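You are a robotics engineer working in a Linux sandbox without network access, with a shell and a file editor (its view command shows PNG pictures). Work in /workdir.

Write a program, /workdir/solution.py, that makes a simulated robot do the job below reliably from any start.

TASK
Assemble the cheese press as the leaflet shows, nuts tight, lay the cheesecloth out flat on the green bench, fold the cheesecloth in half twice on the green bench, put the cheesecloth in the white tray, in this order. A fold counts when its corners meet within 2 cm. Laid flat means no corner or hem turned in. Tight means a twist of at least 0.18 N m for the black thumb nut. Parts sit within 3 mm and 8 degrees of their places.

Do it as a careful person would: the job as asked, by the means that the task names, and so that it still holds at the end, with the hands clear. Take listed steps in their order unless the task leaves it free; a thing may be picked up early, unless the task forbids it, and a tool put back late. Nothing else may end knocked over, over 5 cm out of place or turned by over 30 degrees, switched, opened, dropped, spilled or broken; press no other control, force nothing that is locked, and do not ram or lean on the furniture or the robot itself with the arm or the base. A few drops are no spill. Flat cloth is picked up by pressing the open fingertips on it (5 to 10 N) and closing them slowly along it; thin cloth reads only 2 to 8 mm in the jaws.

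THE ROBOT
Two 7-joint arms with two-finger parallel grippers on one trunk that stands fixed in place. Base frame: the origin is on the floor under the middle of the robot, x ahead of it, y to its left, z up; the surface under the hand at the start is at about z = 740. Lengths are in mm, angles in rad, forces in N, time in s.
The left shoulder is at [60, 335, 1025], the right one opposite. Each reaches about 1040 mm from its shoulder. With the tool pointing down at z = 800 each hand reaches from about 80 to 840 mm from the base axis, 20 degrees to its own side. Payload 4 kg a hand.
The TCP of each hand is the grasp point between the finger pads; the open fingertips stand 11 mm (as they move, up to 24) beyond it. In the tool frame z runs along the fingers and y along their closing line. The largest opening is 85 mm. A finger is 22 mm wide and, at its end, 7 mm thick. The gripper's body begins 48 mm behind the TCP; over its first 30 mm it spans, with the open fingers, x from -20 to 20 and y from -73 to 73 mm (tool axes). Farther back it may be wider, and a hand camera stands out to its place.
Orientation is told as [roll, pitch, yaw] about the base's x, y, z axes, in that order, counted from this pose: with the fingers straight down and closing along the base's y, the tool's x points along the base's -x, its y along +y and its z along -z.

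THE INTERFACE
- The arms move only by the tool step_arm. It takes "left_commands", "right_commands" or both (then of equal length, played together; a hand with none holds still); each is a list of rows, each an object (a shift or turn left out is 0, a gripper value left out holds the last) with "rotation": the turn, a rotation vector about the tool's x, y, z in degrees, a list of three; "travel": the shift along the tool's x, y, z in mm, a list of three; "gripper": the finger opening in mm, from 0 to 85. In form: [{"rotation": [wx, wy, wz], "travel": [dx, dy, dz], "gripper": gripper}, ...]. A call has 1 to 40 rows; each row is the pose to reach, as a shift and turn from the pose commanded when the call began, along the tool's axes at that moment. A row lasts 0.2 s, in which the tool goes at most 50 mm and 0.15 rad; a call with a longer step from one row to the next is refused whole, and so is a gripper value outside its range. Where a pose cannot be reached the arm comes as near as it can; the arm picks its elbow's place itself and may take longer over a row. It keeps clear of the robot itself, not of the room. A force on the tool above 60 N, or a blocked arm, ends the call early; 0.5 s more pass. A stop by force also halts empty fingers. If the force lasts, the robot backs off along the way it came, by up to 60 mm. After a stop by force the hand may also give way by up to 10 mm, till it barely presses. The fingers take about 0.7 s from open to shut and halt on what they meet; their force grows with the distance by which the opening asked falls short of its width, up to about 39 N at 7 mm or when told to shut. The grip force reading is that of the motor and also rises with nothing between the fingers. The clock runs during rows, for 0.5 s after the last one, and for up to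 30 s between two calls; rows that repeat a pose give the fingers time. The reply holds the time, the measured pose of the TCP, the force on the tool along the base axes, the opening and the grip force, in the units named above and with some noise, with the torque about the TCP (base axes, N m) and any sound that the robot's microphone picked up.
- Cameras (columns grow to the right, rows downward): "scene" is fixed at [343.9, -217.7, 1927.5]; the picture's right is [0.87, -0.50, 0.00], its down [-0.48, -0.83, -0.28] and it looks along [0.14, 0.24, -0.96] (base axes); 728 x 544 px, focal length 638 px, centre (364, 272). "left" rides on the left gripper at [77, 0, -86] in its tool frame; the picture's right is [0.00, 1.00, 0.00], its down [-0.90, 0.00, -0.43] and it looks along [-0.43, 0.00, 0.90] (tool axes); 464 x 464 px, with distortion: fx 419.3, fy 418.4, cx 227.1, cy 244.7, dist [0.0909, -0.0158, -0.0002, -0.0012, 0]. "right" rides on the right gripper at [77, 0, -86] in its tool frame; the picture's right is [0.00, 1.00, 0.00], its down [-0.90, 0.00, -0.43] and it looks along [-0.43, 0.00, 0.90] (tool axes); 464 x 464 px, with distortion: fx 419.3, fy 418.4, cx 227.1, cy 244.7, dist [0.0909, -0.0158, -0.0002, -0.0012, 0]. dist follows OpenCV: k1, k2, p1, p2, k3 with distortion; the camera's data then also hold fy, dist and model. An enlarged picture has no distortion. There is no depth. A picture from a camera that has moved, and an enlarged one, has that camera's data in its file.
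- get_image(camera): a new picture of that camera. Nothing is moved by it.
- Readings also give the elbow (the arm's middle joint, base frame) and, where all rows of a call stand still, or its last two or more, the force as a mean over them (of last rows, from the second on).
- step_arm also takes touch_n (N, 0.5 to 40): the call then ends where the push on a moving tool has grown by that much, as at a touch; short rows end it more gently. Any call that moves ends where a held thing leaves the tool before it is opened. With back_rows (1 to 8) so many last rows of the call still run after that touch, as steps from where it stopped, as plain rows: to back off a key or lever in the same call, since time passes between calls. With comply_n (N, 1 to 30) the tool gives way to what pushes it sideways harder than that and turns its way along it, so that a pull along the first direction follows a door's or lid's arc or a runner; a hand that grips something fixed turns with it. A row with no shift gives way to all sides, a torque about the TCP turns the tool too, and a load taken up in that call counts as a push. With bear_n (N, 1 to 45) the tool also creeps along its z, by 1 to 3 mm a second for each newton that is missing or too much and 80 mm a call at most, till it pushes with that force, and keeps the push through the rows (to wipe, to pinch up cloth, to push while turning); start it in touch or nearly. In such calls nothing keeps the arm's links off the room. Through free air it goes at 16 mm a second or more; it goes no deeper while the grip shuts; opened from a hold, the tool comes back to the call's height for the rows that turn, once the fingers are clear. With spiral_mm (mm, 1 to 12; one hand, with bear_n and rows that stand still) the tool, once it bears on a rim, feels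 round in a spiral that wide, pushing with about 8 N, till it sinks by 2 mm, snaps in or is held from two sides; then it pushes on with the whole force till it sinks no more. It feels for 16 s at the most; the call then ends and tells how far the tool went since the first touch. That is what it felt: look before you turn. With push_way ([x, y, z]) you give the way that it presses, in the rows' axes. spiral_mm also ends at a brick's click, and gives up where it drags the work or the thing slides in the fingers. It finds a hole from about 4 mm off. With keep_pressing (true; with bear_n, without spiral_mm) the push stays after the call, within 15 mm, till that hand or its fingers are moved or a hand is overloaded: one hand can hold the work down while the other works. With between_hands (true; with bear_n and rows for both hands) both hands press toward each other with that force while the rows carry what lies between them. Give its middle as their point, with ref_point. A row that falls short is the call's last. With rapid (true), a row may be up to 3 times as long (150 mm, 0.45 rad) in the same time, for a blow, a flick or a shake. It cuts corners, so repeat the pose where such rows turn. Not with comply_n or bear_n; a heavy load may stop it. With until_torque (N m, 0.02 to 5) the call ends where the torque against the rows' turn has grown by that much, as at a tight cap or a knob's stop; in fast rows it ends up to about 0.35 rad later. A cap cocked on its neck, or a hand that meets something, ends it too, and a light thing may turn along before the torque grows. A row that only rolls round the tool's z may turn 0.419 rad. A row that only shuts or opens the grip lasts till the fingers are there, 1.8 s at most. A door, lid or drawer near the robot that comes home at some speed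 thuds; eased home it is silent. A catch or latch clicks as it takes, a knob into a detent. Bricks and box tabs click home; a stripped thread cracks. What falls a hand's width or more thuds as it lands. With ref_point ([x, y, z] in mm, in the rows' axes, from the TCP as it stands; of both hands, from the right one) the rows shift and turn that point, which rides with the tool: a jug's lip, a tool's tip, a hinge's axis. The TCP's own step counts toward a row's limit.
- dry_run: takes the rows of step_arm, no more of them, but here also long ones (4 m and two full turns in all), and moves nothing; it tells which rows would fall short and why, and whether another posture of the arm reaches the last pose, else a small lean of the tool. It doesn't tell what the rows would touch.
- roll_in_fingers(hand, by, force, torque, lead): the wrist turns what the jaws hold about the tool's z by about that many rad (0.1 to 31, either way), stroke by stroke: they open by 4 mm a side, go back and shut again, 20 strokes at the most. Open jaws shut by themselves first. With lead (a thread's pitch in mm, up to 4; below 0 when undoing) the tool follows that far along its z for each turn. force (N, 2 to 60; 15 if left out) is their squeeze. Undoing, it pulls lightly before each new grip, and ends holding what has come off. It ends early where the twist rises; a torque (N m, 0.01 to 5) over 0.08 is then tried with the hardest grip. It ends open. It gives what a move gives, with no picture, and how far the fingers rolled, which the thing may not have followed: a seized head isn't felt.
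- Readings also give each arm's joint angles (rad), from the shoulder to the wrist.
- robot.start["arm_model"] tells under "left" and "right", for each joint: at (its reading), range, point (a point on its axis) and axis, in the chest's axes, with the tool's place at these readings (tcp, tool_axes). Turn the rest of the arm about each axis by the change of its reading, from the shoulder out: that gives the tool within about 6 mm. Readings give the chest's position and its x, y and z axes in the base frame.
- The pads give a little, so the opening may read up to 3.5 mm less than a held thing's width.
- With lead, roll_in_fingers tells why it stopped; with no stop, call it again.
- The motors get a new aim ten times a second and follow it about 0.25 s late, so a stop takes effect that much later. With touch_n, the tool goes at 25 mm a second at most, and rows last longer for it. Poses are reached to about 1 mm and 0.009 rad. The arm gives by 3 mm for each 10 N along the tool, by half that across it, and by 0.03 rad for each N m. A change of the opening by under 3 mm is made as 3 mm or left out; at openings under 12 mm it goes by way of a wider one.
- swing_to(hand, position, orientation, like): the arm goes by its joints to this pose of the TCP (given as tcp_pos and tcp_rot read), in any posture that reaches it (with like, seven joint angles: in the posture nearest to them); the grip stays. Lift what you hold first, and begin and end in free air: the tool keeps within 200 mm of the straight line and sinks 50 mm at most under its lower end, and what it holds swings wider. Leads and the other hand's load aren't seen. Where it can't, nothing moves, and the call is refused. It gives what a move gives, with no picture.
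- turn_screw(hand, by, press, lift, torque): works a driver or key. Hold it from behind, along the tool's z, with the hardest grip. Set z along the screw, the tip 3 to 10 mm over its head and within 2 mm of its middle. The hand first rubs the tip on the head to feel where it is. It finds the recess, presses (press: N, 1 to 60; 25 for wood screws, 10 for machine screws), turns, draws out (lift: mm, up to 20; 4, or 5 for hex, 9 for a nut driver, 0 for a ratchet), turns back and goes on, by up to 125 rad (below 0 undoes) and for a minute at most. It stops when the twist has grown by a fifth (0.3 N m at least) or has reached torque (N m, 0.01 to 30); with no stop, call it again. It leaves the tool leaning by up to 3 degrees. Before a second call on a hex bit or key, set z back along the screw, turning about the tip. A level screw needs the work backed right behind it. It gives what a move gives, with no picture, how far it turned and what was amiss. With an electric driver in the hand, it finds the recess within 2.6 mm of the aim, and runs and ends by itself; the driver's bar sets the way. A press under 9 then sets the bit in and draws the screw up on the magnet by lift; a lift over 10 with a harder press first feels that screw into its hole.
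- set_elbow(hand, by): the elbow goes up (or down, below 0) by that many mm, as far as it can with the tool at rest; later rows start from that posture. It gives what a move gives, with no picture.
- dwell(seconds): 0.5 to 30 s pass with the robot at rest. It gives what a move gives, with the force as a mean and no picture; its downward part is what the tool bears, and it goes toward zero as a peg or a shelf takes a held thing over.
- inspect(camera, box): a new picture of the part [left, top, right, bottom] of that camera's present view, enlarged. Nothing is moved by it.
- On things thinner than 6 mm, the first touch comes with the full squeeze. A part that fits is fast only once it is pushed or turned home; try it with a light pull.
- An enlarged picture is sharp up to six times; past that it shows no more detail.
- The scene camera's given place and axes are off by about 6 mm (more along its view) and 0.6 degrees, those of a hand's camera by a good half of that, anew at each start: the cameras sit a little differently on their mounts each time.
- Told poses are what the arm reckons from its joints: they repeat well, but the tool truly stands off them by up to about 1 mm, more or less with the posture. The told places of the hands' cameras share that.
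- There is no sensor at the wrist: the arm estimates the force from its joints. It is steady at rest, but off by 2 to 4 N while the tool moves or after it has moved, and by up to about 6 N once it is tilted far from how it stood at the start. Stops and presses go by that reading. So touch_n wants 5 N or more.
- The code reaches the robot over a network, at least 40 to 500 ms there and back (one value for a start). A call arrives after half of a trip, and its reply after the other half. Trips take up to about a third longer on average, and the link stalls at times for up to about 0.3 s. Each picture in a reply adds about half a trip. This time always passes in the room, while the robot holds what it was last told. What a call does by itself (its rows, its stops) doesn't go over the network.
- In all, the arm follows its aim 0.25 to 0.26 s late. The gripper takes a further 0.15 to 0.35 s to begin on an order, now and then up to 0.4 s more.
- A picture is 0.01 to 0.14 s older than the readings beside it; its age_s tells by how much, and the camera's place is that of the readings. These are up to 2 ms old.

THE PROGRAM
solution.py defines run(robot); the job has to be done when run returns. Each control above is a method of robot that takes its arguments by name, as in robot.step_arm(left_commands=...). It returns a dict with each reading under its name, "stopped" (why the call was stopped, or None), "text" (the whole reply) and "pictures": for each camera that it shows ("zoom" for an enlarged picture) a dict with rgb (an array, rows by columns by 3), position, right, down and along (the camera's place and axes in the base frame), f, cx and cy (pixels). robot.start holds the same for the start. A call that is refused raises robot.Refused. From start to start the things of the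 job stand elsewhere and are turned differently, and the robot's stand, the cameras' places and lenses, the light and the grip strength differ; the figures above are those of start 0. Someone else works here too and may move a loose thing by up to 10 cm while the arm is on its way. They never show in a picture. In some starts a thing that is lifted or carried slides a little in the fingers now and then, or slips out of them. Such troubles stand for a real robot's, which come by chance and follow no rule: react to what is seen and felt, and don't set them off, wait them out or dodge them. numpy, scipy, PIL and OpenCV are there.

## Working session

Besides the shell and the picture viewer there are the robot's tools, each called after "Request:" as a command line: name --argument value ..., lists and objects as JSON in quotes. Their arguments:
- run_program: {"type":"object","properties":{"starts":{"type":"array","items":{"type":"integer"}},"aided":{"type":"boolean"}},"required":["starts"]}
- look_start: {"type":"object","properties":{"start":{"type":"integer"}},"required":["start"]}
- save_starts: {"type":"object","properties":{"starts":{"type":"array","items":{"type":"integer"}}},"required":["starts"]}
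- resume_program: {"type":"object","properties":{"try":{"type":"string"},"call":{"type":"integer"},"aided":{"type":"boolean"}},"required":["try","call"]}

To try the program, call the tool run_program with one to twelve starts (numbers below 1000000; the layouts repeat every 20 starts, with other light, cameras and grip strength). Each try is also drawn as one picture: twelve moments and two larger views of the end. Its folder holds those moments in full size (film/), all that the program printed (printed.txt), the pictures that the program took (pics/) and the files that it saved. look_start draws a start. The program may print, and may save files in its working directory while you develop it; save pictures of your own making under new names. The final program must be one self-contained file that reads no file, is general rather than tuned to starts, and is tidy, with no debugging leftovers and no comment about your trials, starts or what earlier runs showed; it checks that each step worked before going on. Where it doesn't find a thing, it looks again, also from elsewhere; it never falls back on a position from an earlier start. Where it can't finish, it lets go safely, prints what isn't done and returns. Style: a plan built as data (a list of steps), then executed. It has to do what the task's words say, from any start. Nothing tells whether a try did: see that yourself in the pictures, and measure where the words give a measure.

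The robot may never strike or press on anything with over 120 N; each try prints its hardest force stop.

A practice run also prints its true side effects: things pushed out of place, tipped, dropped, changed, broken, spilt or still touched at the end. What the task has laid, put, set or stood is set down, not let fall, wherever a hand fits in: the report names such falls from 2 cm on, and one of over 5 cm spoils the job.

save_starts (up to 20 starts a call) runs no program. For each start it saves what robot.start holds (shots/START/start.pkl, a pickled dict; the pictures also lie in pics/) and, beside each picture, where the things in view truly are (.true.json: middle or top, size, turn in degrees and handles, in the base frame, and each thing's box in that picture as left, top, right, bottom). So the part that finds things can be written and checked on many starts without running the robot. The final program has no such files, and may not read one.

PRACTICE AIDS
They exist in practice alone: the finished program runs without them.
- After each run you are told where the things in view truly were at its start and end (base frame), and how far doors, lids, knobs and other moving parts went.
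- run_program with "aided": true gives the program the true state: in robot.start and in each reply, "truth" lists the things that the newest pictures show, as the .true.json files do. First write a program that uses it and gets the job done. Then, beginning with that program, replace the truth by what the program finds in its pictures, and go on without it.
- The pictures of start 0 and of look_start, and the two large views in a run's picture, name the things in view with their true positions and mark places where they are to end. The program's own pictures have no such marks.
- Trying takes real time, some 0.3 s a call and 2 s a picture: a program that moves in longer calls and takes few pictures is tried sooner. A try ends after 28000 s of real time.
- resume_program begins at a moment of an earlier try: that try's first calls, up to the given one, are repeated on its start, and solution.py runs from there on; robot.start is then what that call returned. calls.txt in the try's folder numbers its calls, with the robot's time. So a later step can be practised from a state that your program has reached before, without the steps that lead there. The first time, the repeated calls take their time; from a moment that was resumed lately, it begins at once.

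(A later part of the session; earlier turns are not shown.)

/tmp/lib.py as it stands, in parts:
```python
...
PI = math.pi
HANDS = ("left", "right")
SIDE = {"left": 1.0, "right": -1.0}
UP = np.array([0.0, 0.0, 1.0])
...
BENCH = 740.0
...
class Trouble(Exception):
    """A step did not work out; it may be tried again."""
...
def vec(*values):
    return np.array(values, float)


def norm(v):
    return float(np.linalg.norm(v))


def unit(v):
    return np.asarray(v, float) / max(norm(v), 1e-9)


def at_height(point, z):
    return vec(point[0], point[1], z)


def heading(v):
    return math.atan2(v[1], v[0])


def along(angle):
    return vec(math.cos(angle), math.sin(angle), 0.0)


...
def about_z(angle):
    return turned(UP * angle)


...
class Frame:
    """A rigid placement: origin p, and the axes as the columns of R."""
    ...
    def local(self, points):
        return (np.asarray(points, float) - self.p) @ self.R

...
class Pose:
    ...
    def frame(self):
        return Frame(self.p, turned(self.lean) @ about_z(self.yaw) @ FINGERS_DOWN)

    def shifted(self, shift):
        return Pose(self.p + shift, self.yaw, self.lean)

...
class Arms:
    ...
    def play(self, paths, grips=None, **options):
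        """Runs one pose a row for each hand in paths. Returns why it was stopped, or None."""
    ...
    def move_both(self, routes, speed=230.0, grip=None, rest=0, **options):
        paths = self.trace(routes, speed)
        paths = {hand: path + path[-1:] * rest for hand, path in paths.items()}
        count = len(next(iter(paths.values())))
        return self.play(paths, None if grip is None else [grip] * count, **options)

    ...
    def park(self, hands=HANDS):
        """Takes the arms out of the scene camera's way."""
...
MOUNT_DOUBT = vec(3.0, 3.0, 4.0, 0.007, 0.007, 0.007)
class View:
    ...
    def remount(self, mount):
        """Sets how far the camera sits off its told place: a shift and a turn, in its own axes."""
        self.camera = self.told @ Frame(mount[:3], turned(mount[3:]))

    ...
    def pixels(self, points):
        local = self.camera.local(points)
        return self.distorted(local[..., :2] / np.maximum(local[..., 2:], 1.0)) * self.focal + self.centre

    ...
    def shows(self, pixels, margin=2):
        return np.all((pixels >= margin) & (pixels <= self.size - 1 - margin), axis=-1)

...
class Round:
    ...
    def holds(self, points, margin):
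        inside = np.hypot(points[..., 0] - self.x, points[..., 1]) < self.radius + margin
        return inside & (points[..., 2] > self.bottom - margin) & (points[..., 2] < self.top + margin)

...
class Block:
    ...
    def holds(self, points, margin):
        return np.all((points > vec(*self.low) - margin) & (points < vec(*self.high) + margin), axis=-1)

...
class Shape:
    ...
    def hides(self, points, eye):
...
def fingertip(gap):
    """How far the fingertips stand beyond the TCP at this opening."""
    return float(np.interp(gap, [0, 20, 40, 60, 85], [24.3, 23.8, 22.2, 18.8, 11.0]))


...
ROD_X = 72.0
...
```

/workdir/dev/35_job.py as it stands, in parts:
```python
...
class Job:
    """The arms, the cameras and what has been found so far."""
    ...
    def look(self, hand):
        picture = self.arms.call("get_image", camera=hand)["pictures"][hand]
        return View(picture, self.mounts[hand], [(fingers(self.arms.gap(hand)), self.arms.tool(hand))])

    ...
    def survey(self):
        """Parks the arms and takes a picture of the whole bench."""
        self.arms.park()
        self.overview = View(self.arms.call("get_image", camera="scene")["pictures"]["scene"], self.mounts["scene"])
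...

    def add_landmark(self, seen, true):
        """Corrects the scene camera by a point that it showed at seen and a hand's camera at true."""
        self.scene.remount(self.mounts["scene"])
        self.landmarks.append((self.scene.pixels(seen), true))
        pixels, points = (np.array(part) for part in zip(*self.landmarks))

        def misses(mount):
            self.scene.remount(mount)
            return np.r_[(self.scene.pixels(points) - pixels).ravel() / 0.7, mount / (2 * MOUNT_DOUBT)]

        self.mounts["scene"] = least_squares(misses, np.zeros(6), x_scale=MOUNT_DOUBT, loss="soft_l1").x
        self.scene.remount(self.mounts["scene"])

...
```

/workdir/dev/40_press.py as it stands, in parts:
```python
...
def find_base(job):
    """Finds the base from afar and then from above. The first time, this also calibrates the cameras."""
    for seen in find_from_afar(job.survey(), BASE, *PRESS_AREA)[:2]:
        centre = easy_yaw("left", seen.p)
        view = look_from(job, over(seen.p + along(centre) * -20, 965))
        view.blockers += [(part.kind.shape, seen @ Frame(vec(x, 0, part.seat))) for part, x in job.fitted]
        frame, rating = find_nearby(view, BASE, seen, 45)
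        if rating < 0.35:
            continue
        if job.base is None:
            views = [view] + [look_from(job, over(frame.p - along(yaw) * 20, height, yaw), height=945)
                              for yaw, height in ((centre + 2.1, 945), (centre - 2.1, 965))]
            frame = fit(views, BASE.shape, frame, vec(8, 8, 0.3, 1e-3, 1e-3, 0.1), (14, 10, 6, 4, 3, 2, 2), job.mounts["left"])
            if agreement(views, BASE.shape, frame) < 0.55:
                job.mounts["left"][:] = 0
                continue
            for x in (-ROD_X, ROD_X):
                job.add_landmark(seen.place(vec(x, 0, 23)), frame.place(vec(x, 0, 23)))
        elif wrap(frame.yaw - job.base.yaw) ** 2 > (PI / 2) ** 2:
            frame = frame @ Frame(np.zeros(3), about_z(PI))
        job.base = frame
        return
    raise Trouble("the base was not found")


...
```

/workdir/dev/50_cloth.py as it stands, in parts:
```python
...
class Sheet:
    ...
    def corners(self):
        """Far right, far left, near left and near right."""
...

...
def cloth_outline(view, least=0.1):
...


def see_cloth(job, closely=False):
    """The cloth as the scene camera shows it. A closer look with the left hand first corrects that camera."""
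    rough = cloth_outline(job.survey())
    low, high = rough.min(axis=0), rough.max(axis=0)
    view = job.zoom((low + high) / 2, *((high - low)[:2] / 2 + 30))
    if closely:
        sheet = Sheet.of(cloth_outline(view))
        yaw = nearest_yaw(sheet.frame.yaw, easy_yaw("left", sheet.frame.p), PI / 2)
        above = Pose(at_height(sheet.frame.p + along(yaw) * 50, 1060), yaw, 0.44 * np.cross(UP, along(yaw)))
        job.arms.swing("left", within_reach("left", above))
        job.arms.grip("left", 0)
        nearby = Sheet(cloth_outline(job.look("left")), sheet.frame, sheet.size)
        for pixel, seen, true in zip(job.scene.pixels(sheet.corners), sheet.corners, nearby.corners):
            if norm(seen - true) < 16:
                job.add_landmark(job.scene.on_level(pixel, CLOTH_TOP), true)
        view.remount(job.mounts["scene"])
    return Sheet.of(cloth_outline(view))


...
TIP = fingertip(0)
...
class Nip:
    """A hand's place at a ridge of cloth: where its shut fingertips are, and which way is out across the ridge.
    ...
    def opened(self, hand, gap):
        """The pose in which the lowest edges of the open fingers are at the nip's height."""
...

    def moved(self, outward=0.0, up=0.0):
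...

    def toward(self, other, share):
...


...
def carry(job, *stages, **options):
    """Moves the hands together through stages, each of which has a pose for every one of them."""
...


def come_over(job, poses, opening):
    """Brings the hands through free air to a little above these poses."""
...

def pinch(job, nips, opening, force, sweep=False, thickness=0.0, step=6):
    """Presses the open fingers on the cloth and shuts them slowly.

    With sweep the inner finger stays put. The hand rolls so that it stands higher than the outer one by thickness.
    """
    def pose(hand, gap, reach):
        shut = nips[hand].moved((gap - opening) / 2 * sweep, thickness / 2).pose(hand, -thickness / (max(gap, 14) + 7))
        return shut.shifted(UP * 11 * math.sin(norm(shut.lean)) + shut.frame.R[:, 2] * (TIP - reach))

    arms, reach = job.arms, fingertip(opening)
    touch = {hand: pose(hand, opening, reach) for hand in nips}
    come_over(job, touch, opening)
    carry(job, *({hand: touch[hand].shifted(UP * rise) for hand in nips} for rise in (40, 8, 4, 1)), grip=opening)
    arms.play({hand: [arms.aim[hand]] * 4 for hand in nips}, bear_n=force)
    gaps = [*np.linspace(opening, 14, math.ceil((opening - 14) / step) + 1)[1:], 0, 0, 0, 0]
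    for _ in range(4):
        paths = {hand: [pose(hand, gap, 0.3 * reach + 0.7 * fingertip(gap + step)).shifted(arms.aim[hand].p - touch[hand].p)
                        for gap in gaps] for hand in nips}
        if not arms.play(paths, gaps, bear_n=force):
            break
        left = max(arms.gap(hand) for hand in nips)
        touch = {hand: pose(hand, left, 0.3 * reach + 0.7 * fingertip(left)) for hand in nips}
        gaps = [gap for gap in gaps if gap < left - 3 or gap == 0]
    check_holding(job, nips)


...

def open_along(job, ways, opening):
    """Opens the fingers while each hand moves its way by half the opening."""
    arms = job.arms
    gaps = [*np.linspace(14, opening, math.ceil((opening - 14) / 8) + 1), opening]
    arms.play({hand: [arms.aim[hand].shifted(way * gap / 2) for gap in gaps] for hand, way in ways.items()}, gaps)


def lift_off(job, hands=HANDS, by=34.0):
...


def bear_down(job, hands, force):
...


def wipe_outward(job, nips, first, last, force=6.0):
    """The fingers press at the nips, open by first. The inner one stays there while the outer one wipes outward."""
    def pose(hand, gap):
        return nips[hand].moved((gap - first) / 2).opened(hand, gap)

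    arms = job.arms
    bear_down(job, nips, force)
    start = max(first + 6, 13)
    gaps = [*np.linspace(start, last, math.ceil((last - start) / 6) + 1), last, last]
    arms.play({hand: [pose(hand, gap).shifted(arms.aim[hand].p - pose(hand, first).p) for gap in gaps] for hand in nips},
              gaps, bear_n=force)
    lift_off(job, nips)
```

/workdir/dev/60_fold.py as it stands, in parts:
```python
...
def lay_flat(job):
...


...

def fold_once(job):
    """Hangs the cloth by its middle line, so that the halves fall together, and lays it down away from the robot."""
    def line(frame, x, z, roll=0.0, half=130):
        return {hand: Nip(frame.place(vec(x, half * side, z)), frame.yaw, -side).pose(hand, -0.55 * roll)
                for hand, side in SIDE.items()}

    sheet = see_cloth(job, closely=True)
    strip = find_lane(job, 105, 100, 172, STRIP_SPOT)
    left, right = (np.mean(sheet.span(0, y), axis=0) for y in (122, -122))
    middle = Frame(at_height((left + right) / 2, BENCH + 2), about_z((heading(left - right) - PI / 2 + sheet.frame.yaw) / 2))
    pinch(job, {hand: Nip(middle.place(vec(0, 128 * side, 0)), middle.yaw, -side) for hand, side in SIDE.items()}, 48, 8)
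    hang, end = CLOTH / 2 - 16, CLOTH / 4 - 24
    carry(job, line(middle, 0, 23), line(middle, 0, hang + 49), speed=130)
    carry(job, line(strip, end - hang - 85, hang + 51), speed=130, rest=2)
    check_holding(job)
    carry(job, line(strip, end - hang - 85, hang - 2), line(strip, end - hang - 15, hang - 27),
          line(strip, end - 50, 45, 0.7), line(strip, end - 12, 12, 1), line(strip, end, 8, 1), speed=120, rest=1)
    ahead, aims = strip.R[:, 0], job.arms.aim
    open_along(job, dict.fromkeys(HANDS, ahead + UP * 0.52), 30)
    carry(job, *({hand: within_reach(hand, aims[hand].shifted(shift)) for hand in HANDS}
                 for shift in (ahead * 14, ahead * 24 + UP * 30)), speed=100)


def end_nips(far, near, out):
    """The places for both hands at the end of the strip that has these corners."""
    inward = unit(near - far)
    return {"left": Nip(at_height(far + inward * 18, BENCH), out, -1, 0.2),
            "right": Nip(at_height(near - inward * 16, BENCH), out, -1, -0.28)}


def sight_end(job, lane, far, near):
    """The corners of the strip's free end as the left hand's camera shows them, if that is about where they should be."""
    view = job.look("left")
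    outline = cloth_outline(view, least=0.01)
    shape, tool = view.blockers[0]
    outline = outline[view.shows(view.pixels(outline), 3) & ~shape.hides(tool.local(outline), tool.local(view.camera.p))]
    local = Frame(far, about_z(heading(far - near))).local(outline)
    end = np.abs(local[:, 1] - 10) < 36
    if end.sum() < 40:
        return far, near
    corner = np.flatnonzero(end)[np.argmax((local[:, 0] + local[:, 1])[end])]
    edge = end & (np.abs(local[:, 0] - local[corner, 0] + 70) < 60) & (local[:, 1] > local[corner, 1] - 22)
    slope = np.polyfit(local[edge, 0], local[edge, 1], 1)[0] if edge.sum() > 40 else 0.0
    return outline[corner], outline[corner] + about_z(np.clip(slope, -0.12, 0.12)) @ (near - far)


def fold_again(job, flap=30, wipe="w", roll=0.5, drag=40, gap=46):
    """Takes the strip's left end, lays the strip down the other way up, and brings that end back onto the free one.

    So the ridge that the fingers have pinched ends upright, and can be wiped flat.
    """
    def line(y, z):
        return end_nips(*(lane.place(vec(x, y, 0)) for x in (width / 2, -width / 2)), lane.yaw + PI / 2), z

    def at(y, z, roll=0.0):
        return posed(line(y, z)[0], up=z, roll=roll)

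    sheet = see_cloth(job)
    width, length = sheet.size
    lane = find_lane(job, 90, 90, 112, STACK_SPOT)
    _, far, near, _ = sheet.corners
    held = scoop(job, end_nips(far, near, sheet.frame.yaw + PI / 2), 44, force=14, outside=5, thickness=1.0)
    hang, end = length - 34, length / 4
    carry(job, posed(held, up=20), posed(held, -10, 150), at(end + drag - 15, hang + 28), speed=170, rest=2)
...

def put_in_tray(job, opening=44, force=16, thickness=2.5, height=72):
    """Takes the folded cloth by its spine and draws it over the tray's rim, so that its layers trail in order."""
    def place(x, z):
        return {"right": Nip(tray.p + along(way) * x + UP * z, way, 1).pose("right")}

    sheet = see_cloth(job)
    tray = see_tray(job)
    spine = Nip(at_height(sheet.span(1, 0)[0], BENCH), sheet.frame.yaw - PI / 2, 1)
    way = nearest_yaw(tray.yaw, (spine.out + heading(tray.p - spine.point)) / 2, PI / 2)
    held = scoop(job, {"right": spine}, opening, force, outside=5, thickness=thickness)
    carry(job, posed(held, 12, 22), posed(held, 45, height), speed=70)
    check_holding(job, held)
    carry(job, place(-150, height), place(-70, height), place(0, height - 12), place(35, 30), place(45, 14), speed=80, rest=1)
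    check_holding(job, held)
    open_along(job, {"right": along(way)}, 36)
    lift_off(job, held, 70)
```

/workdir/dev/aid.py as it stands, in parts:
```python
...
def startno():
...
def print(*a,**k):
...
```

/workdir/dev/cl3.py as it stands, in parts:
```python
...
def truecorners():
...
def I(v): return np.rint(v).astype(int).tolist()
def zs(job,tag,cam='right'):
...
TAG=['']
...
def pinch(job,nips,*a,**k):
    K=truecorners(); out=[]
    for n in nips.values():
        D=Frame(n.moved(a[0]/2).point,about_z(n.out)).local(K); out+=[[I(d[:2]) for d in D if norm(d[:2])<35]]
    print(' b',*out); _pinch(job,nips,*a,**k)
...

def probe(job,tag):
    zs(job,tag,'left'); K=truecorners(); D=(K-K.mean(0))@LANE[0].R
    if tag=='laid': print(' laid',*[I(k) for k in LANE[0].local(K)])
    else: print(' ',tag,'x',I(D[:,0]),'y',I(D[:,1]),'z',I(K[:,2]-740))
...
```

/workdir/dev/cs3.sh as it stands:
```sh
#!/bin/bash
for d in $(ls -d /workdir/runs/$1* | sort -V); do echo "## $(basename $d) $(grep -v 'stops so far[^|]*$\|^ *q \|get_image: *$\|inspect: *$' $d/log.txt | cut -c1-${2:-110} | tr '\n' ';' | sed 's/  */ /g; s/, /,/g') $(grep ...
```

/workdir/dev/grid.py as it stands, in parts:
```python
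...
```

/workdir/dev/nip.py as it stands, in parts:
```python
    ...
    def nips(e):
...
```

```bash
cd /workdir; python3 - <<'E'
s=open('dev/35_job.py').read()
s=s.replace("np.r_[(self.scene.pixels(points) - pixels).ravel() / 0.7, mount / (2 * MOUNT_DOUBT)]","np.r_[np.arcsinh((self.scene.pixels(points) - pixels).ravel() / 0.7), mount / (2 * MOUNT_DOUBT)]")
s=s.replace(', x_scale=MOUNT_DOUBT, loss="soft_l1").x',', x_scale=MOUNT_DOUBT).x')
open('dev/35_job.py','w').write(s)
s=open('dev/40_press.py').read()
s=s.replace("""            for x in (-ROD_X, ROD_X):
                job.add_landmark(seen.place(vec(x, 0, 23)), frame.place(vec(x, 0, 23)))
""","""            job.add_landmark(seen.place(UP * 23), frame.place(UP * 23))
""")
open('dev/40_press.py','w').write(s)
s=open('dev/50_cloth.py').read()
s=s.replace("if norm(seen - true) < 16:","if norm(seen - true) < 25:").replace("along(yaw) * 50, 1060","along(yaw) * 60, 1070")
s=s.replace("""        view.remount(job.mounts["scene"])
""","""        view.remount(job.mounts["scene"])
        job.arms.park()
""")
a=s.index('def pinch'); b=s.index('def open_along')
s=s[:a]+'''def pinch(job, nips, opening, force, sweep=False, thickness=0.0, ease=14.0, step=6):
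    """Presses the open fingers on the cloth and shuts them slowly. From the gap ease on, they no longer press.

    With sweep the inner finger stays put. The hand rolls so that it stands higher than the outer one by thickness.
    """
    def pose(hand, gap, reach):
        shut = nips[hand].moved((gap - opening) / 2 * sweep, thickness / 2).pose(hand, -thickness / (max(gap, 14) + 7))
        return shut.shifted(UP * 11 * math.sin(norm(shut.lean)) + shut.frame.R[:, 2] * (TIP - reach))

    arms, reach = job.arms, fingertip(opening)
    touch = {hand: pose(hand, opening, reach) for hand in nips}
    come_over(job, touch, opening)
    carry(job, *({hand: touch[hand].shifted(UP * rise) for hand in nips} for rise in (40, 8, 4, 1)), grip=opening)
    bear_down(job, nips, force)
    gaps = [*np.linspace(opening, ease, math.ceil((opening - ease) / step) + 1)[1:], ease, ease, ease]
    arms.play({hand: [pose(hand, gap, 0.3 * reach + 0.7 * fingertip(gap + step)).shifted(arms.aim[hand].p - touch[hand].p)
                      for gap in gaps] for hand in nips}, gaps, bear_n=force)
    pinched(job, nips)
    arms.play({hand: [arms.aim[hand].shifted(UP * 1.5)] * 6 for hand in nips}, [ease, ease, 0, 0, 0, 0])
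    check_holding(job, nips)


def check_holding(job, hands=HANDS):
    for hand in hands:
        if not 0.7 < job.arms.gap(hand) < 16:
            raise Trouble(f"the {hand} hand does not hold the cloth")


def scoop(job, nips, opening=44.0, force=8.0, outside=4.0, thickness=0.0, ease=14.0):
    """One finger pins the cloth near its edge and the other pushes the edge up against it. Returns the holds."""
    pinch(job, {hand: nip.moved(outside - opening / 2) for hand, nip in nips.items()}, opening, force, True, thickness, ease)
    return {hand: nip.moved(outside - opening + ease / 2) for hand, nip in nips.items()}


'''+s[b:]
open('dev/50_cloth.py','w').write(s)
s=open('dev/60_fold.py').read()
s=s.replace("def fold_once(job):","def fold_once(job, opening=48, ease=16):").replace("for hand, side in SIDE.items()}, 48, 8)","for hand, side in SIDE.items()}, opening, 8, ease=ease)")
a=s.index('def end_nips'); b=s.index('def put_in_tray')
s=s[:a]+'''def end_nips(far, near, out):
    """The places for both hands at the end of the strip that has these corners."""
    inward = unit(near - far)
    return {"left": Nip(at_height(far + inward * 18, BENCH), out, 1, 0.2),
            "right": Nip(at_height(near - inward * 16, BENCH), out, 1, -0.28)}


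def sight_end(job, far, near):
    """The corners of the strip's left end as the right hand's camera shows them near their known places."""
    view = job.look("right")
    outline = cloth_outline(view, least=0.01)
    shape, tool = view.blockers[0]
    outline = outline[view.shows(view.pixels(outline), 3) & ~shape.hides(tool.local(outline), tool.local(view.camera.p))]
    ahead, left, _ = Frame(near, about_z(heading(far - near))).local(outline).T
    end = np.abs(left) < 28
    if end.sum() < 40:
        return far, near
    corner = np.flatnonzero(end)[np.argmax((left - ahead)[end])]
    return far + outline[corner] - near, outline[corner]


def fold_again(job, opening=50, ease=18, short=38, roll=0.6, wait=0, force=14):
    """Carries the right end of the strip over onto its left end and smooths it down there."""
    def stage(share, up, lean=0.0):
        return {hand: held[hand].toward(goals[hand].moved(short), share).moved(up=up).pose(hand, lean * roll * (hand == "right"))
                for hand in HANDS}

    sheet = see_cloth(job)
    far_right, far_left, near_left, near_right = sheet.corners
    out = sheet.frame.yaw - PI / 2
    goals = end_nips(far_left, near_left, out)
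    probe(job, "start", sheet)
    held = scoop(job, end_nips(far_right, near_right, out), opening, force, outside=4, thickness=1.0, ease=ease)
    way = norm(goals["left"].point - held["left"].point) - short
    carry(job, stage(0.04, 18), stage(0.42, 0.42 * way), stage(0.58, 0.42 * way, 0.3), stage(0.88, 12 + 0.12 * way, 0.7), speed=110, rest=1)
    check_holding(job)
    goals = end_nips(*sight_end(job, far_left, near_left), out)
    carry(job, stage(0.94, 26, 1), stage(1, 12, 1), speed=60, rest=1)
    probe(job, "down", sheet)
    left = sheet.frame.R[:, 1]
    open_along(job, {"left": left, "right": left + UP * math.sin(roll)}, 36)
    carry(job, {hand: job.arms.aim[hand].shifted(left * 8) for hand in HANDS}, speed=60)
    lift_off(job)
    probe(job, "off", sheet)
    behind = {hand: Nip(goal.point, goal.out + PI, -goal.camera, goal.splay).moved(-52) for hand, goal in goals.items()}
    carry(job, {hand: nip.moved(up=40).opened(hand, 0) for hand, nip in behind.items()}, grip=0, rest=3)
    carry(job, *({hand: nip.moved(up=up).opened(hand, 0) for hand, nip in behind.items()} for up in (13, 7, 4)), speed=100)
    wipe_outward(job, behind, 0, 44, wait=wait)


'''+s[b:]
s=s.replace("def put_in_tray(job, opening=44, force=16, thickness=2.5, height=72):","def put_in_tray(job, opening=32, force=12, thickness=2.5, height=72, ease=16):").replace("outside=5, thickness=thickness)","outside=5, thickness=thickness, ease=ease)")
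open('dev/60_fold.py','w').write(s)
s=open('dev/50_cloth.py').read()
s=s.replace("def wipe_outward(job, nips, first, last, force=6.0):","def wipe_outward(job, nips, first, last, force=6.0, wait=0):").replace("+ 1), last, last]\n    arms.play({hand: [pose(hand, gap).shifted","+ 1)] + [last] * (2 + 5 * wait)\n    arms.play({hand: [pose(hand, gap).shifted")
open('dev/50_cloth.py','w').write(s)
s=open('dev/cl3.py').read()
s=s[:s.index('def probe')]+'''
def probe(job,tag,sheet):
    if tag!='start': zs(job,tag,'right')
    D=sheet.frame.local(truecorners()); SH[0]=sheet
    print(' ',tag,'x',I(D[:,0]),'y',I(D[:,1]),*(['z',I(D[:,2]+3)] if tag!='start' else ['c',I(sheet.frame.local(sheet.corners[2]))[:2]]))
SH=[None]
_se=sight_end
def sight_end(job,far,near):
    r=_se(job,far,near); D=SH[0].frame.local(truecorners()); zs(job,'sight','right')
    print(' se',I(SH[0].frame.local(r[1]))[:2],'K1',I(D[1])[:2],'K2',I(D[2])[:2]); return r
def pinched(job,nips):
    if len(nips)==2 and PP[0]: zs(job,'pinch','left')
PP=[False]
'''
s=s.replace("out+=[[I(d[:2]) for d in D if norm(d[:2])<35]]","out+=[[I(d[:2]) for d in D if norm(d[:2])<35] or round(min((Frame(n.point,about_z(n.out)).local((K[i]+K[j])/2) for i,j in((0,3),(1,2))),key=norm)[0])]")
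open('dev/cl3.py','w').write(s)
E
cat > dev/main_d2.py <<'E'
def run(robot):
    job=Job(robot); g=job.arms; n=startno(); v=VAR.get(n,({},{},{}))
    print('V',v)
    try:
        if 'mock' not in os.getcwd(): find_base(job)
        lay_flat(job)
        TAG[0]='F0'; PP[0]=True; fold_once(job,**v[0])
        TAG[0]='F1'; fold_again(job,**v[1])
        TAG[0]='F2'; put_in_tray(job,**v[2])
        TAG[0]='T'; see_cloth(job)
    except Trouble as t:
        print('TROUBLE',t); g.move_both({h:[g.aim[h]]*3 for h in HANDS},grip=40); job.survey()
D=dict; W=D(opening=56,ease=24)
VAR={22:({},D(),D()),25:(W,D(wait=5),D()),26:({},D(roll=.8),D(opening=38)),32:(W,D(roll=0,wait=5),D(opening=38)),18:({},D(roll=.8,wait=5),D(opening=26,ease=14)),19:(W,D(),D(opening=26,ease=14)),73:({},D(roll=.4),D())}
E
dev/build.sh dev/aid.py dev/cl3.py dev/main_d2.py && python3 dev/mock.py 22 25 26 18;  grep -v '#' /tmp/mock_start25/log.txt | tr '\n' ';' | cut -c1-900
```

```text
22 calls 106 T [245, 206] SPREAD 342/342 x [129, 140, -153, -116] y [-89, 96, 105, -112] z [1, 1, 1, 1]
25 calls 106 T [245, 206] SPREAD 342/342 x [129, 140, -153, -116] y [-89, 96, 105, -112] z [1, 1, 1, 1]
26 calls 106 T [245, 206] SPREAD 342/342 x [129, 140, -153, -116] y [-89, 96, 105, -112] z [1, 1, 1, 1]
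18 calls 106 T [245, 206] SPREAD 342/342 x [129, 140, -153, -116] y [-89, 96, 105, -112] z [1, 1, 1, 1]
V ({'opening': 56, 'ease': 24}, {'wait': 5}, {}); cal [11, 16] [6, 7] [18, 9] [8, 17]; b [[-11, 25]] [[13, -15]]; g 3.0 3.0; g 3.0 3.0; e -9 0; cal [11, 16] [6, 7] [18, 9] [8, 17];F0 [245, 206] K [132, -115, -2] [143, 71, -2] [-149, 79, -2] [-113, -138, -2] open 0.57; b -1 9; g 3.0 3.0; g 3.0 3.0;F1 [245, 206] miss [245, 23, 0] [292, -8, 0];  start x [132, 143, -149, -113] y [-115, 71, 79, -138] c [-132, 89]; b [[11, 8]] [[15, -23]]; g 3.0 3.0; g 3.0 3.0; se [-96, 97] K1 [143, 71] K2 [-149, 79];  down x [132, 143, -149, -113] y [-115, 71, 79, -138] z [1, 1, 1, 1];  off x [132, 143, -149, -113] y [-115, 71, 79, -138] z [1, 1, 1, 1];F2 [245, 206] SPREAD 342/342 x [129, 140, -153, -116] y [-89, 96, 105, -112] z [1, 1, 1, 1]; b 46; g 3.0; g 3.0; g 3.0;T [245, 206] SPREAD 342/342 x [129, 140, -153, -116] y [-89, 96, 105, -112] z [1, 1, 1, 1];
```

Request:
run_program --starts '[22,25,26,32,18,19,73]' --aided true

```text
start 22: the program ran to its end; ended at 332 s after 124 calls; force stops 0; side effects: none; picture: runs/058_start22/film.png
truly, at the start (base frame, mm): cheese press base middle [597.0, 275.0, 810.0], turned -96.0 degrees; cheese hoop middle [385.0, 418.0, 775.0], turned 34.0 degrees; wooden follower middle [393.0, 289.0, 784.0], turned -93.0 degrees; press bar middle [286.0, 355.0, 766.0], turned -93.0 degrees; black thumb nut middle [317.0, 185.0, 757.0], turned 146.0 degrees; black thumb nut middle [443.0, 214.0, 757.0], turned 1.0 degrees; cheesecloth middle [451.0, 38.0, 749.0], its own corners [[574.0, -84.0, 741.0], [598.0, 100.0, 741.0], [307.0, 129.0, 741.0], [328.0, -90.0, 741.0]], 57% lying open; green bench top [613.0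, -120.0, 740.0], turned -90.0 degrees; cloth tray top [566.0, -282.0, 744.0], turned -106.0 degrees; press parts board middle [354.0, 316.0, 748.0], turned -93.0 degrees; white tray middle [566.0, -282.0, 755.0], turned -106.0 degrees
truly, at the end (base frame, mm): cheese press base middle [597.0, 276.0, 810.0], turned -96.0 degrees; cheese hoop middle [385.0, 418.0, 775.0], turned 34.0 degrees; wooden follower middle [393.0, 289.0, 784.0], turned -93.0 degrees; press bar middle [286.0, 355.0, 766.0], turned -93.0 degrees; black thumb nut middle [309.0, 198.0, 757.0], turned 179.0 degrees; black thumb nut middle [443.0, 214.0, 757.0], turned 1.0 degrees; cheesecloth middle [569.0, -264.0, 748.0], its own corners [[492.0, -183.0, 745.0], [527.0, -167.0, 747.0], [544.0, -168.0, 746.0], [518.0, -166.0, 760.0]], 29% lying open; green bench top [613.0, -120.0, 740.0], turned -90.0 degrees; cloth tray top [570.0, -284.0, 744.0], turned -107.0 degrees; brown shorts middle [611.0, -582.0, 772.0], its own corners (two of the hem, then the upper outer ends) [[568.0, -543.0, 741.0], [588.0, -649.0, 741.0], [616.0, -661.0, 763.0], [525.0, -550.0, 741.0]], the middle of its top edge [625.0, -662.0, 791.0], 21% lying open; press parts board middle [354.0, 316.0, 748.0], turned -93.0 degrees

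start 25: the program ran to its end; ended at 253 s after 109 calls; force stops 0; side effects: none; picture: runs/058_start25/film.png
truly, at the start (base frame, mm): cheese press base middle [585.0, 391.0, 810.0], turned 58.0 degrees; cheese hoop middle [376.0, 476.0, 775.0], turned -125.0 degrees; wooden follower middle [365.0, 340.0, 784.0], turned -63.0 degrees; press bar middle [250.0, 421.0, 755.0], turned 87.0 degrees; black thumb nut middle [412.0, 258.0, 757.0], turned -5.0 degrees; black thumb nut middle [280.0, 274.0, 758.0], turned 130.0 degrees; cheesecloth middle [446.0, 37.0, 751.0], its own corners [[536.0, -100.0, 741.0], [606.0, 76.0, 741.0], [325.0, 157.0, 741.0], [305.0, -64.0, 741.0]], 57% lying open; green bench top [613.0, -70.0, 740.0], turned -90.0 degrees; cloth tray top [532.0, -245.0, 744.0], turned -118.0 degrees; white tray middle [532.0, -245.0, 755.0], turned -118.0 degrees; press parts board middle [359.0, 368.0, 748.0], turned -90.0 degrees; cheese press leaflet middle [880.0, 5.0, 873.0], turned -87.0 degrees
truly, at the end (base frame, mm): cheese press base middle [585.0, 391.0, 810.0], turned 58.0 degrees; cheese hoop middle [376.0, 476.0, 775.0], turned -125.0 degrees; wooden follower middle [365.0, 340.0, 784.0], turned -63.0 degrees; press bar middle [250.0, 421.0, 755.0], turned 87.0 degrees; black thumb nut middle [412.0, 258.0, 757.0], turned -5.0 degrees; black thumb nut middle [280.0, 274.0, 758.0], turned 130.0 degrees; cheesecloth middle [393.0, 142.0, 749.0], its own corners [[414.0, 89.0, 772.0], [325.0, 202.0, 741.0], [288.0, 187.0, 741.0], [316.0, 186.0, 758.0]], 22% lying open; green bench top [613.0, -70.0, 740.0], turned -90.0 degrees; cloth tray top [539.0, -247.0, 744.0], turned -120.0 degrees; brown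 shorts middle [611.0, -532.0, 772.0], its own corners (two of the hem, then the upper outer ends) [[568.0, -493.0, 741.0], [588.0, -599.0, 741.0], [616.0, -611.0, 763.0], [525.0, -500.0, 741.0]], the middle of its top edge [625.0, -612.0, 791.0], 21% lying open; press parts board middle [359.0, 368.0, 748.0], turned -90.0 degrees

start 26: the program ran to its end; ended at 291 s after 124 calls; force stops 0; side effects: none; picture: runs/058_start26/film.png
truly, at the start (base frame, mm): cheese press base middle [635.0, 329.0, 810.0], turned 163.0 degrees; cheese hoop middle [440.0, 410.0, 775.0], turned -90.0 degrees; wooden follower middle [440.0, 300.0, 784.0], turned -90.0 degrees; press bar middle [292.0, 408.0, 755.0], turned 90.0 degrees; black thumb nut middle [341.0, 179.0, 750.0], turned -99.0 degrees; black thumb nut middle [363.0, 243.0, 757.0], turned -157.0 degrees; cheesecloth middle [522.0, -5.0, 749.0], its own corners [[639.0, -109.0, 741.0], [669.0, 60.0, 741.0], [385.0, 95.0, 741.0], [389.0, -127.0, 741.0]], 57% lying open; green bench top [663.0, -120.0, 740.0], turned -90.0 degrees; cloth tray top [576.0, -262.0, 744.0], turned -93.0 degrees; white tray middle [576.0, -262.0, 755.0], turned -93.0 degrees; press parts board middle [400.0, 325.0, 748.0], turned -90.0 degrees
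truly, at the end (base frame, mm): cheese press base middle [635.0, 329.0, 810.0], turned 163.0 degrees; cheese hoop middle [440.0, 410.0, 775.0], turned -90.0 degrees; wooden follower middle [440.0, 300.0, 784.0], turned -90.0 degrees; press bar middle [292.0, 408.0, 755.0], turned 90.0 degrees; black thumb nut middle [341.0, 179.0, 750.0], turned -99.0 degrees; black thumb nut middle [363.0, 243.0, 757.0], turned -157.0 degrees; cheesecloth middle [605.0, -256.0, 748.0], its own corners [[531.0, -179.0, 761.0], [543.0, -171.0, 746.0], [552.0, -171.0, 746.0], [539.0, -181.0, 761.0]], 27% lying open; green bench top [663.0, -120.0, 740.0], turned -90.0 degrees; cloth tray top [609.0, -275.0, 744.0], turned -100.0 degrees; brown shorts middle [661.0, -582.0, 772.0], its own corners (two of the hem, then the upper outer ends) [[618.0, -543.0, 741.0], [638.0, -650.0, 741.0], [666.0, -661.0, 763.0], [575.0, -550.0, 741.0]], the middle of its top edge [674.0, -662.0, 791.0], 21% lying open; press parts board middle [400.0, 325.0, 748.0], turned -90.0 degrees

start 32: the program ran to its end; ended at 309 s after 121 calls; force stops 1, the hardest at 60 N; side effects: cloth tray was pushed out of place; picture: runs/058_start32/film.png
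truly, at the start (base frame, mm): cheese press base middle [630.0, 204.0, 810.0], turned -85.0 degrees; cheese hoop middle [436.0, 295.0, 775.0], turned -86.0 degrees; wooden follower middle [408.0, 177.0, 784.0], turned 0.0 degrees; press bar middle [303.0, 100.0, 756.0], turned 94.0 degrees; black thumb nut middle [488.0, 80.0, 757.0], turned 83.0 degrees; black thumb nut middle [500.0, 184.0, 757.0], turned -114.0 degrees; cheesecloth middle [525.0, -115.0, 750.0], its own corners [[632.0, -209.0, 741.0], [678.0, -65.0, 741.0], [391.0, -12.0, 741.0], [388.0, -231.0, 741.0]], 56% lying open; green bench top [663.0, -220.0, 740.0], turned -90.0 degrees; cloth tray top [598.0, -360.0, 744.0], turned -71.0 degrees; press parts board middle [402.0, 207.0, 748.0], turned -86.0 degrees; white tray middle [598.0, -360.0, 755.0], turned -71.0 degrees
truly, at the end (base frame, mm): cheese press base middle [630.0, 204.0, 810.0], turned -85.0 degrees; cheese hoop middle [436.0, 295.0, 775.0], turned -86.0 degrees; wooden follower middle [408.0, 177.0, 784.0], turned 0.0 degrees; press bar middle [302.0, 100.0, 756.0], turned 94.0 degrees; black thumb nut middle [497.0, 100.0, 757.0], turned 93.0 degrees; black thumb nut middle [500.0, 184.0, 757.0], turned -114.0 degrees; cheesecloth middle [443.0, -14.0, 743.0], its own corners [[383.0, 44.0, 758.0], [360.0, 27.0, 742.0], [356.0, 50.0, 741.0], [346.0, 47.0, 759.0]], 26% lying open; green bench top [663.0, -220.0, 740.0], turned -90.0 degrees; cloth tray top [552.0, -101.0, 746.0], turned -81.0 degrees; brown shorts middle [661.0, -682.0, 772.0], its own corners (two of the hem, then the upper outer ends) [[618.0, -643.0, 741.0], [638.0, -749.0, 741.0], [666.0, -760.0, 763.0], [575.0, -650.0, 741.0]], the middle of its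 top edge [675.0, -762.0, 791.0], 21% lying open

start 18: the program ran to its end; ended at 276 s after 112 calls; force stops 0; side effects: cloth tray was pushed out of place; picture: runs/058_start18/film.png
truly, at the start (base frame, mm): cheese press base middle [626.0, 271.0, 810.0], turned -68.0 degrees; cheese hoop middle [423.0, 442.0, 775.0], turned 85.0 degrees; wooden follower middle [430.0, 326.0, 784.0], turned 25.0 degrees; press bar middle [314.0, 368.0, 766.0], turned -87.0 degrees; black thumb nut middle [294.0, 229.0, 757.0], turned -166.0 degrees; black thumb nut middle [478.0, 220.0, 757.0], turned -41.0 degrees; cheesecloth middle [527.0, 39.0, 749.0], its own corners [[652.0, -75.0, 741.0], [677.0, 108.0, 741.0], [388.0, 136.0, 741.0], [402.0, -82.0, 741.0]], 59% lying open; green bench top [663.0, -120.0, 740.0], turned -90.0 degrees; cloth tray top [518.0, -263.0, 744.0], turned -105.0 degrees; white tray middle [518.0, -263.0, 755.0], turned -105.0 degrees; press parts board middle [386.0, 336.0, 748.0], turned -87.0 degrees
truly, at the end (base frame, mm): cheese press base middle [626.0, 272.0, 810.0], turned -68.0 degrees; cheese hoop middle [423.0, 444.0, 775.0], turned 86.0 degrees; wooden follower middle [430.0, 328.0, 784.0], turned 26.0 degrees; press bar middle [313.0, 370.0, 766.0], turned -87.0 degrees; black thumb nut middle [280.0, 232.0, 750.0], turned -163.0 degrees; black thumb nut middle [477.0, 223.0, 757.0], turned -41.0 degrees; cheesecloth middle [411.0, 135.0, 743.0], its own corners [[355.0, 134.0, 745.0], [328.0, 200.0, 741.0], [360.0, 202.0, 741.0], [337.0, 211.0, 758.0]], 26% lying open; green bench top [663.0, -120.0, 740.0], turned -90.0 degrees; cloth tray top [525.0, 51.0, 746.0], turned -105.0 degrees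; brown shorts middle [661.0, -582.0, 772.0], its own corners (two of the hem, then the upper outer ends) [[618.0, -543.0, 741.0], [638.0, -649.0, 741.0], [666.0, -660.0, 763.0], [575.0, -550.0, 741.0]], the middle of its top edge [675.0, -662.0, 791.0], 21% lying open; press parts board middle [385.0, 339.0, 748.0], turned -87.0 degrees

start 19: the program ran to its end; ended at 314 s after 124 calls; force stops 0; side effects: none; picture: runs/058_start19/film.png
truly, at the start (base frame, mm): cheese press base middle [690.0, 213.0, 810.0], turned 25.0 degrees; cheese hoop middle [481.0, 359.0, 775.0], turned -89.0 degrees; wooden follower middle [469.0, 251.0, 784.0], turned 112.0 degrees; press bar middle [372.0, 307.0, 766.0], turned -89.0 degrees; black thumb nut middle [353.0, 156.0, 757.0], turned 155.0 degrees; black thumb nut middle [523.0, 130.0, 750.0], turned -137.0 degrees; cheesecloth middle [559.0, -65.0, 751.0], its own corners [[703.0, -154.0, 741.0], [705.0, 4.0, 741.0], [414.0, 25.0, 741.0], [436.0, -189.0, 741.0]], 57% lying open; green bench top [713.0, -170.0, 740.0], turned -90.0 degrees; cloth tray top [576.0, -362.0, 744.0], turned -113.0 degrees; press parts board middle [443.0, 273.0, 748.0], turned -89.0 degrees; white tray middle [576.0, -362.0, 755.0], turned -113.0 degrees
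truly, at the end (base frame, mm): cheese press base middle [690.0, 213.0, 810.0], turned 25.0 degrees; cheese hoop middle [481.0, 359.0, 775.0], turned -89.0 degrees; wooden follower middle [469.0, 251.0, 784.0], turned 112.0 degrees; press bar middle [372.0, 307.0, 766.0], turned -89.0 degrees; black thumb nut middle [353.0, 156.0, 757.0], turned 155.0 degrees; black thumb nut middle [523.0, 130.0, 750.0], turned -137.0 degrees; cheesecloth middle [581.0, -339.0, 747.0], its own corners [[537.0, -244.0, 763.0], [536.0, -243.0, 745.0], [538.0, -243.0, 745.0], [544.0, -244.0, 761.0]], 25% lying open; green bench top [713.0, -170.0, 740.0], turned -90.0 degrees; cloth tray top [576.0, -362.0, 744.0], turned -113.0 degrees; brown shorts middle [711.0, -632.0, 772.0], its own corners (two of the hem, then the upper outer ends) [[668.0, -592.0, 741.0], [688.0, -699.0, 741.0], [716.0, -710.0, 763.0], [625.0, -600.0, 741.0]], the middle of its top edge [725.0, -712.0, 791.0], 21% lying open; white tray middle [576.0, -362.0, 755.0], turned -113.0 degrees; press parts board middle [443.0, 273.0, 748.0], turned -89.0 degrees

start 73: the program ran to its end; ended at 304 s after 124 calls; force stops 0; side effects: none; picture: runs/058_start73/film.png
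truly, at the start (base frame, mm): cheese press base middle [640.0, 304.0, 810.0], turned -148.0 degrees; cheese hoop middle [421.0, 391.0, 775.0], turned 24.0 degrees; wooden follower middle [395.0, 248.0, 784.0], turned 89.0 degrees; press bar middle [312.0, 312.0, 766.0], turned -88.0 degrees; black thumb nut middle [290.0, 170.0, 757.0], turned 18.0 degrees; black thumb nut middle [415.0, 147.0, 757.0], turned 173.0 degrees; cheesecloth middle [509.0, -70.0, 751.0], its own corners [[639.0, -145.0, 741.0], [651.0, 20.0, 741.0], [358.0, 10.0, 741.0], [401.0, -207.0, 741.0]], 59% lying open; green bench top [663.0, -170.0, 740.0], turned -90.0 degrees; cloth tray top [595.0, -349.0, 744.0], turned -102.0 degrees; press parts board middle [383.0, 280.0, 748.0], turned -88.0 degrees; white tray middle [595.0, -349.0, 755.0], turned -102.0 degrees
truly, at the end (base frame, mm): cheese press base middle [640.0, 304.0, 810.0], turned -148.0 degrees; cheese hoop middle [421.0, 391.0, 775.0], turned 24.0 degrees; wooden follower middle [395.0, 248.0, 784.0], turned 89.0 degrees; press bar middle [312.0, 312.0, 766.0], turned -88.0 degrees; black thumb nut middle [290.0, 170.0, 757.0], turned 18.0 degrees; black thumb nut middle [415.0, 147.0, 757.0], turned 173.0 degrees; cheesecloth middle [599.0, -327.0, 748.0], its own corners [[534.0, -244.0, 763.0], [557.0, -239.0, 745.0], [551.0, -235.0, 746.0], [536.0, -239.0, 757.0]], 27% lying open; green bench top [663.0, -170.0, 740.0], turned -90.0 degrees; cloth tray top [595.0, -349.0, 744.0], turned -102.0 degrees; brown shorts middle [661.0, -632.0, 772.0], its own corners (two of the hem, then the upper outer ends) [[618.0, -593.0, 741.0], [638.0, -699.0, 741.0], [666.0, -710.0, 763.0], [575.0, -600.0, 741.0]], the middle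 of its top edge [675.0, -712.0, 791.0], 21% lying open; white tray middle [595.0, -349.0, 755.0], turned -102.0 degrees; press parts board middle [383.0, 280.0, 748.0], turned -88.0 degrees
```

```bash
cd /workdir; dev/cs3.sh 058 130
```

```text
## 058_start18 V ({},{'roll': 0.8,'wait': 5},{'opening': 26,'ease': 14}); cal [2,11] [-3,2] [2,1] [1,3]; b [[-4,8]] [[-1,-8]]; g 1.9 1.9; g 1.9 1.9; e 25 18; cal [-2,2] [-50,156] [2,-1] [0,4];F0 [291,317] K [139,-186,-2] [172,125,-2] [-146,148,-2] [-172,-166,-2] open 1.0; b 19 -4; g 1.9 1.9; g 1.9 1.9;F1 [161,311] miss [6,-15,3] [-35,-12,0]; start x [-79,-86,-52,-85] y [-169,147,159,-153] c [-85,147]; b 24 [[0,-16],[-16,-22]]; g 3.8 1.9; g 3.8 1.9; se [-78,137] K1 [-81,141] K2 [-46,153]; down x [-71,-82,-53,-75] y [127,138,155,117] z [37,1,1,26]; off x [-58,-80,-46,-64] y [147,156,170,139] z [56,1,1,47];F2 [85,113] SPREAD 79/80 x [23,-20,11,-14] y [-48,8,19,21] z [5,1,1,18];TROUBLE the tray was not found; 
## 058_start19 V ({'opening': 56,'ease': 24},{},{'opening': 26,'ease': 14}); cal [-2,1] [-5,1] [2,0] [-1,2]; b [[-2,8]] [[-1,-6]]; g 2.8 3.9; g 2.5 2.0; e 21 17; cal [-2,2] [-3,-2] [0,-6] [-1,1];F0 [310,310] K [163,-159,-2] [161,158,-2] [-156,144,-2] [-152,-161,-2] open 0.99; b 1 4; g 4.8 2.0; g 2.0 2.0;F1 [154,312] miss [-8,2,1] [-2,5,-1]; start x [-78,-74,-73,-70] y [-160,159,154,-162] c [-74,157]; b 29 [[-3,-16],[-1,-8]]; g 3.6 12.0; g 3.6 11.5; se [-72,153] K1 [-77,152] K2 [-76,147]; down x [-68,-78,-76,-63] y [109,154,152,110] z [7,1,2,9]; off x [-70,-77,-74,-62] y [139,166,169,161] z [18,1,1,27];F2 [159,146] SPREAD 12/21 x [1,-5,-2,6] y [-5,-1,2,4] z [20,1,1,17]; b -134; g 3.9; g 3.1; g 3.1;T [156,152] SPREAD 8/18 x [-1,-3,-1,5] y [-1,-1,0,1] z [23,5,5,21]; 
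## 058_start22 V ({},{},{}); cal [-2,0] [-3,-2] [2,0] [-2,1]; b [[-3,8]] [[-2,-4]]; g 2.3 1.7; g 2.3 1.7; e 23 18; cal [-4,-1] [-5,3] [2,-1] [0,1];F0 [309,312] K [155,-159,-2] [169,155,-2] [-150,150,-2] [-155,-162,-1] open 0.98; b 4 0; g 2.3 2.0; g 2.0 2.0;F1 [155,320] miss [3,-7,-3] [-14,-4,1]; start x [-74,-76,-62,-77] y [-160,156,160,-153] c [-76,155]; b 20 [[-4,-16],[-11,-19]]; g 3.6 4.3; g 3.3 2.3; se [-73,142] K1 [-70,147] K2 [-55,148]; down x [-59,-64,-49,-79] y [86,156,156,107] z [4,1,1,15]; off x [-61,-55,-42,-64] y [145,180,177,147] z [45,2,1,36];F2 [168,153] SPREAD 39/39 x [-17,6,20,-10] y [-6,1,2,3] z [4,2,1,11]; b -139; g 10.9; g 10.6; g 10.9;T [171,155] SPREAD 54/54 x [-23,5,22,-4] y [-20,6,10,4] z [5,7,6,20]; 
## 058_start25 V ({'opening': 56,'ease': 24},{'wait': 5},{}); cal [6,6] [-4,0] [-2,0] [-2,4]; b [[-3,4]] [[1,-4]]; g 2.0 2.0; g 2.0 2.0; e 18 14; cal [-5,3] [-3,-2] [-1,-3] [-3,4];F0 [310,309] K [167,-159,-2] [160,157,-2] [-155,145,-2] [-148,-164,-2] open 0.99; b 2 6; g 7.2 3.2; g 2.0 2.4;F1 [148,309] miss [8,4,0] [38,5,0]; start x [-61,-28,-66,-69] y [-159,158,153,-163] c [-68,152]; b 24 [[-4,-4],[0,-12]]; g 8.8 1.6; g 3.2 1.6; se [-72,129] K1 [-36,145] K2 [-73,129]; down x [64,-38,-74,-58] y [71,142,126,93] z [39,2,1,8]; off x [50,-39,-76,-49] y [43,158,143,139] z [30,1,1,18]; #101 step_arm: left hand out of reach,approached as far as the arm can: row 1 (row 1: the arm would meet the other arm; short b; #102 step_arm: left hand out of reach,approached as far as the arm can: row 1 (row 1: the arm would meet the other arm; short b; !! step_arm was refused: row 1 steps farther than a row can; nothing moved;TROUBLE step_arm was refused: row 1 steps farther than a row can; nothing moved; #105 step_arm: right hand out of reach,approached as far as the arm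 can: row 1 (row 1: the arm would meet the other arm; short ; 
## 058_start26 V ({},{'roll': 0.8},{'opening': 38}); cal [11,-6] [-1,0] [2,-1] [0,1]; b [[-2,8]] [[-2,-6]]; g 2.0 2.3; g 2.0 2.0; e 17 18; cal [0,1] [-1,-2] [1,-2] [1,1];F0 [312,313] K [160,-155,-2] [162,160,-2] [-157,149,-2] [-152,-165,-2] open 1.0; b 0 1; g 1.6 2.0; g 1.6 2.0;F1 [152,319] miss [6,-8,-2] [0,-5,1]; start x [-71,-67,-67,-77] y [-162,154,159,-154] c [-66,158]; b 24 [[-4,-16],[-11,-22]]; g 5.9 8.5; g 2.9 7.6; se [-66,158] K1 [-74,143] K2 [-74,148]; down x [-66,-75,-73,-63] y [119,148,156,121] z [9,1,1,12]; off x [-78,-70,-67,-72] y [150,177,184,159] z [10,2,1,16];F2 [158,149] SPREAD 30/34 x [-11,4,9,-1] y [-10,5,13,-8] z [17,2,1,17]; b -120; g 2.9; g 2.3; g 2.3;T [162,153] SPREAD 22/27 x [-10,1,10,-1] y [-5,5,6,-6] z [21,6,6,21]; 
## 058_start32 V ({'opening': 56,'ease': 24},{'roll': 0,'wait': 5},{'opening': 38}); cal [14,-16] [-4,-1] [0,-2] [0,-2]; b [[-1,6]] [[-5,-5]]; g 2.4 1.6; g 2.0 1.6; e 20 19; cal [1,-1] [-3,-2] [-2,-2] [0,-2];F0 [312,311] K [162,-157,5] [166,159,-2] [-153,149,-2] [-152,-161,-1] open 0.99; b 4 3; g 2.0 2.4; g 2.0 2.4;F1 [162,327] miss [41,-22,-2] [-1,-22,1]; start x [-32,-76,-76,-73] y [-175,141,163,-153] c [-78,161]; b 26 [[17,26],[-5,-15]]; g 6.4 2.0; g 4.8 2.0; se [-70,152] K1 [-67,134] K2 [-70,154]; down x [-18,-66,-68,-70] y [120,136,157,117] z [3,1,1,14]; off x [-35,-66,-68,-74] y [144,137,159,154] z [17,2,1,23]; #102 step_arm: stops so far: 1,the hardest at 60 N | stopped in row 4 (left hand): the force on the tool passed its limit at 60;F2 [88,107] SPREAD 37/37 x [20,5,-8,-17] y [9,-16,4,2] z [17,1,1,17]; b -99; g 1.6; #117 step_arm: stops so far: 1,the hardest at 60 N | stopped in row 3 (right hand): the held thing left the tool; g 0.0;TROUBLE the right hand does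 not hold the cloth; 
## 058_start73 V ({},{'roll': 0.4},{}); cal [12,4] [-3,1] [2,-1] [1,2]; b [[-1,8]] [[-2,-7]]; g 3.5 2.0; g 2.0 2.0; e 23 19; cal [-3,1] [-1,-2] [2,-2] [0,2];F0 [310,312] K [161,-156,-2] [162,159,-2] [-157,149,-2] [-152,-164,-2] open 1.0; b 0 2; g 6.5 2.0; g 2.0 2.0;F1 [155,318] miss [3,-4,-2] [18,-2,0]; start x [-70,-57,-75,-73] y [-161,155,157,-157] c [-74,155]; b 26 [[-2,-15],[-6,-18]]; g 3.5 2.8; g 3.5 2.8; se [-77,148] K1 [-63,150] K2 [-78,150]; down x [-78,-67,-82,-82] y [94,153,152,112] z [11,1,1,13]; off x [-86,-66,-79,-90] y [103,166,171,142] z [7,1,1,17];F2 [165,154] SPREAD 29/35 x [-9,16,3,-10] y [-11,2,8,1] z [20,0,1,10]; b -140; g 3.5; g 3.2; g 3.2;T [167,154] SPREAD 24/30 x [-9,12,5,-8] y [-7,3,6,-2] z [23,5,6,17]; 
```

```bash
cd /workdir; ls runs/058_start19 | grep png | tr '\n' ' '; PER=7 python3 dev/grid.py 058 '*zF0.png,*pinch.png,*zF1.png,*sight.png,*zF2.png,*zT.png' 225
```

```text
film.png s01_z.png s02_near.png s03_z.png s04_z.png s05_zF0.png s06_near.png s07_pinch.png s08_zF1.png s09_pinch.png s10_sight.png s11_down.png s12_off.png s13_zF2.png s14_zT.png 
```

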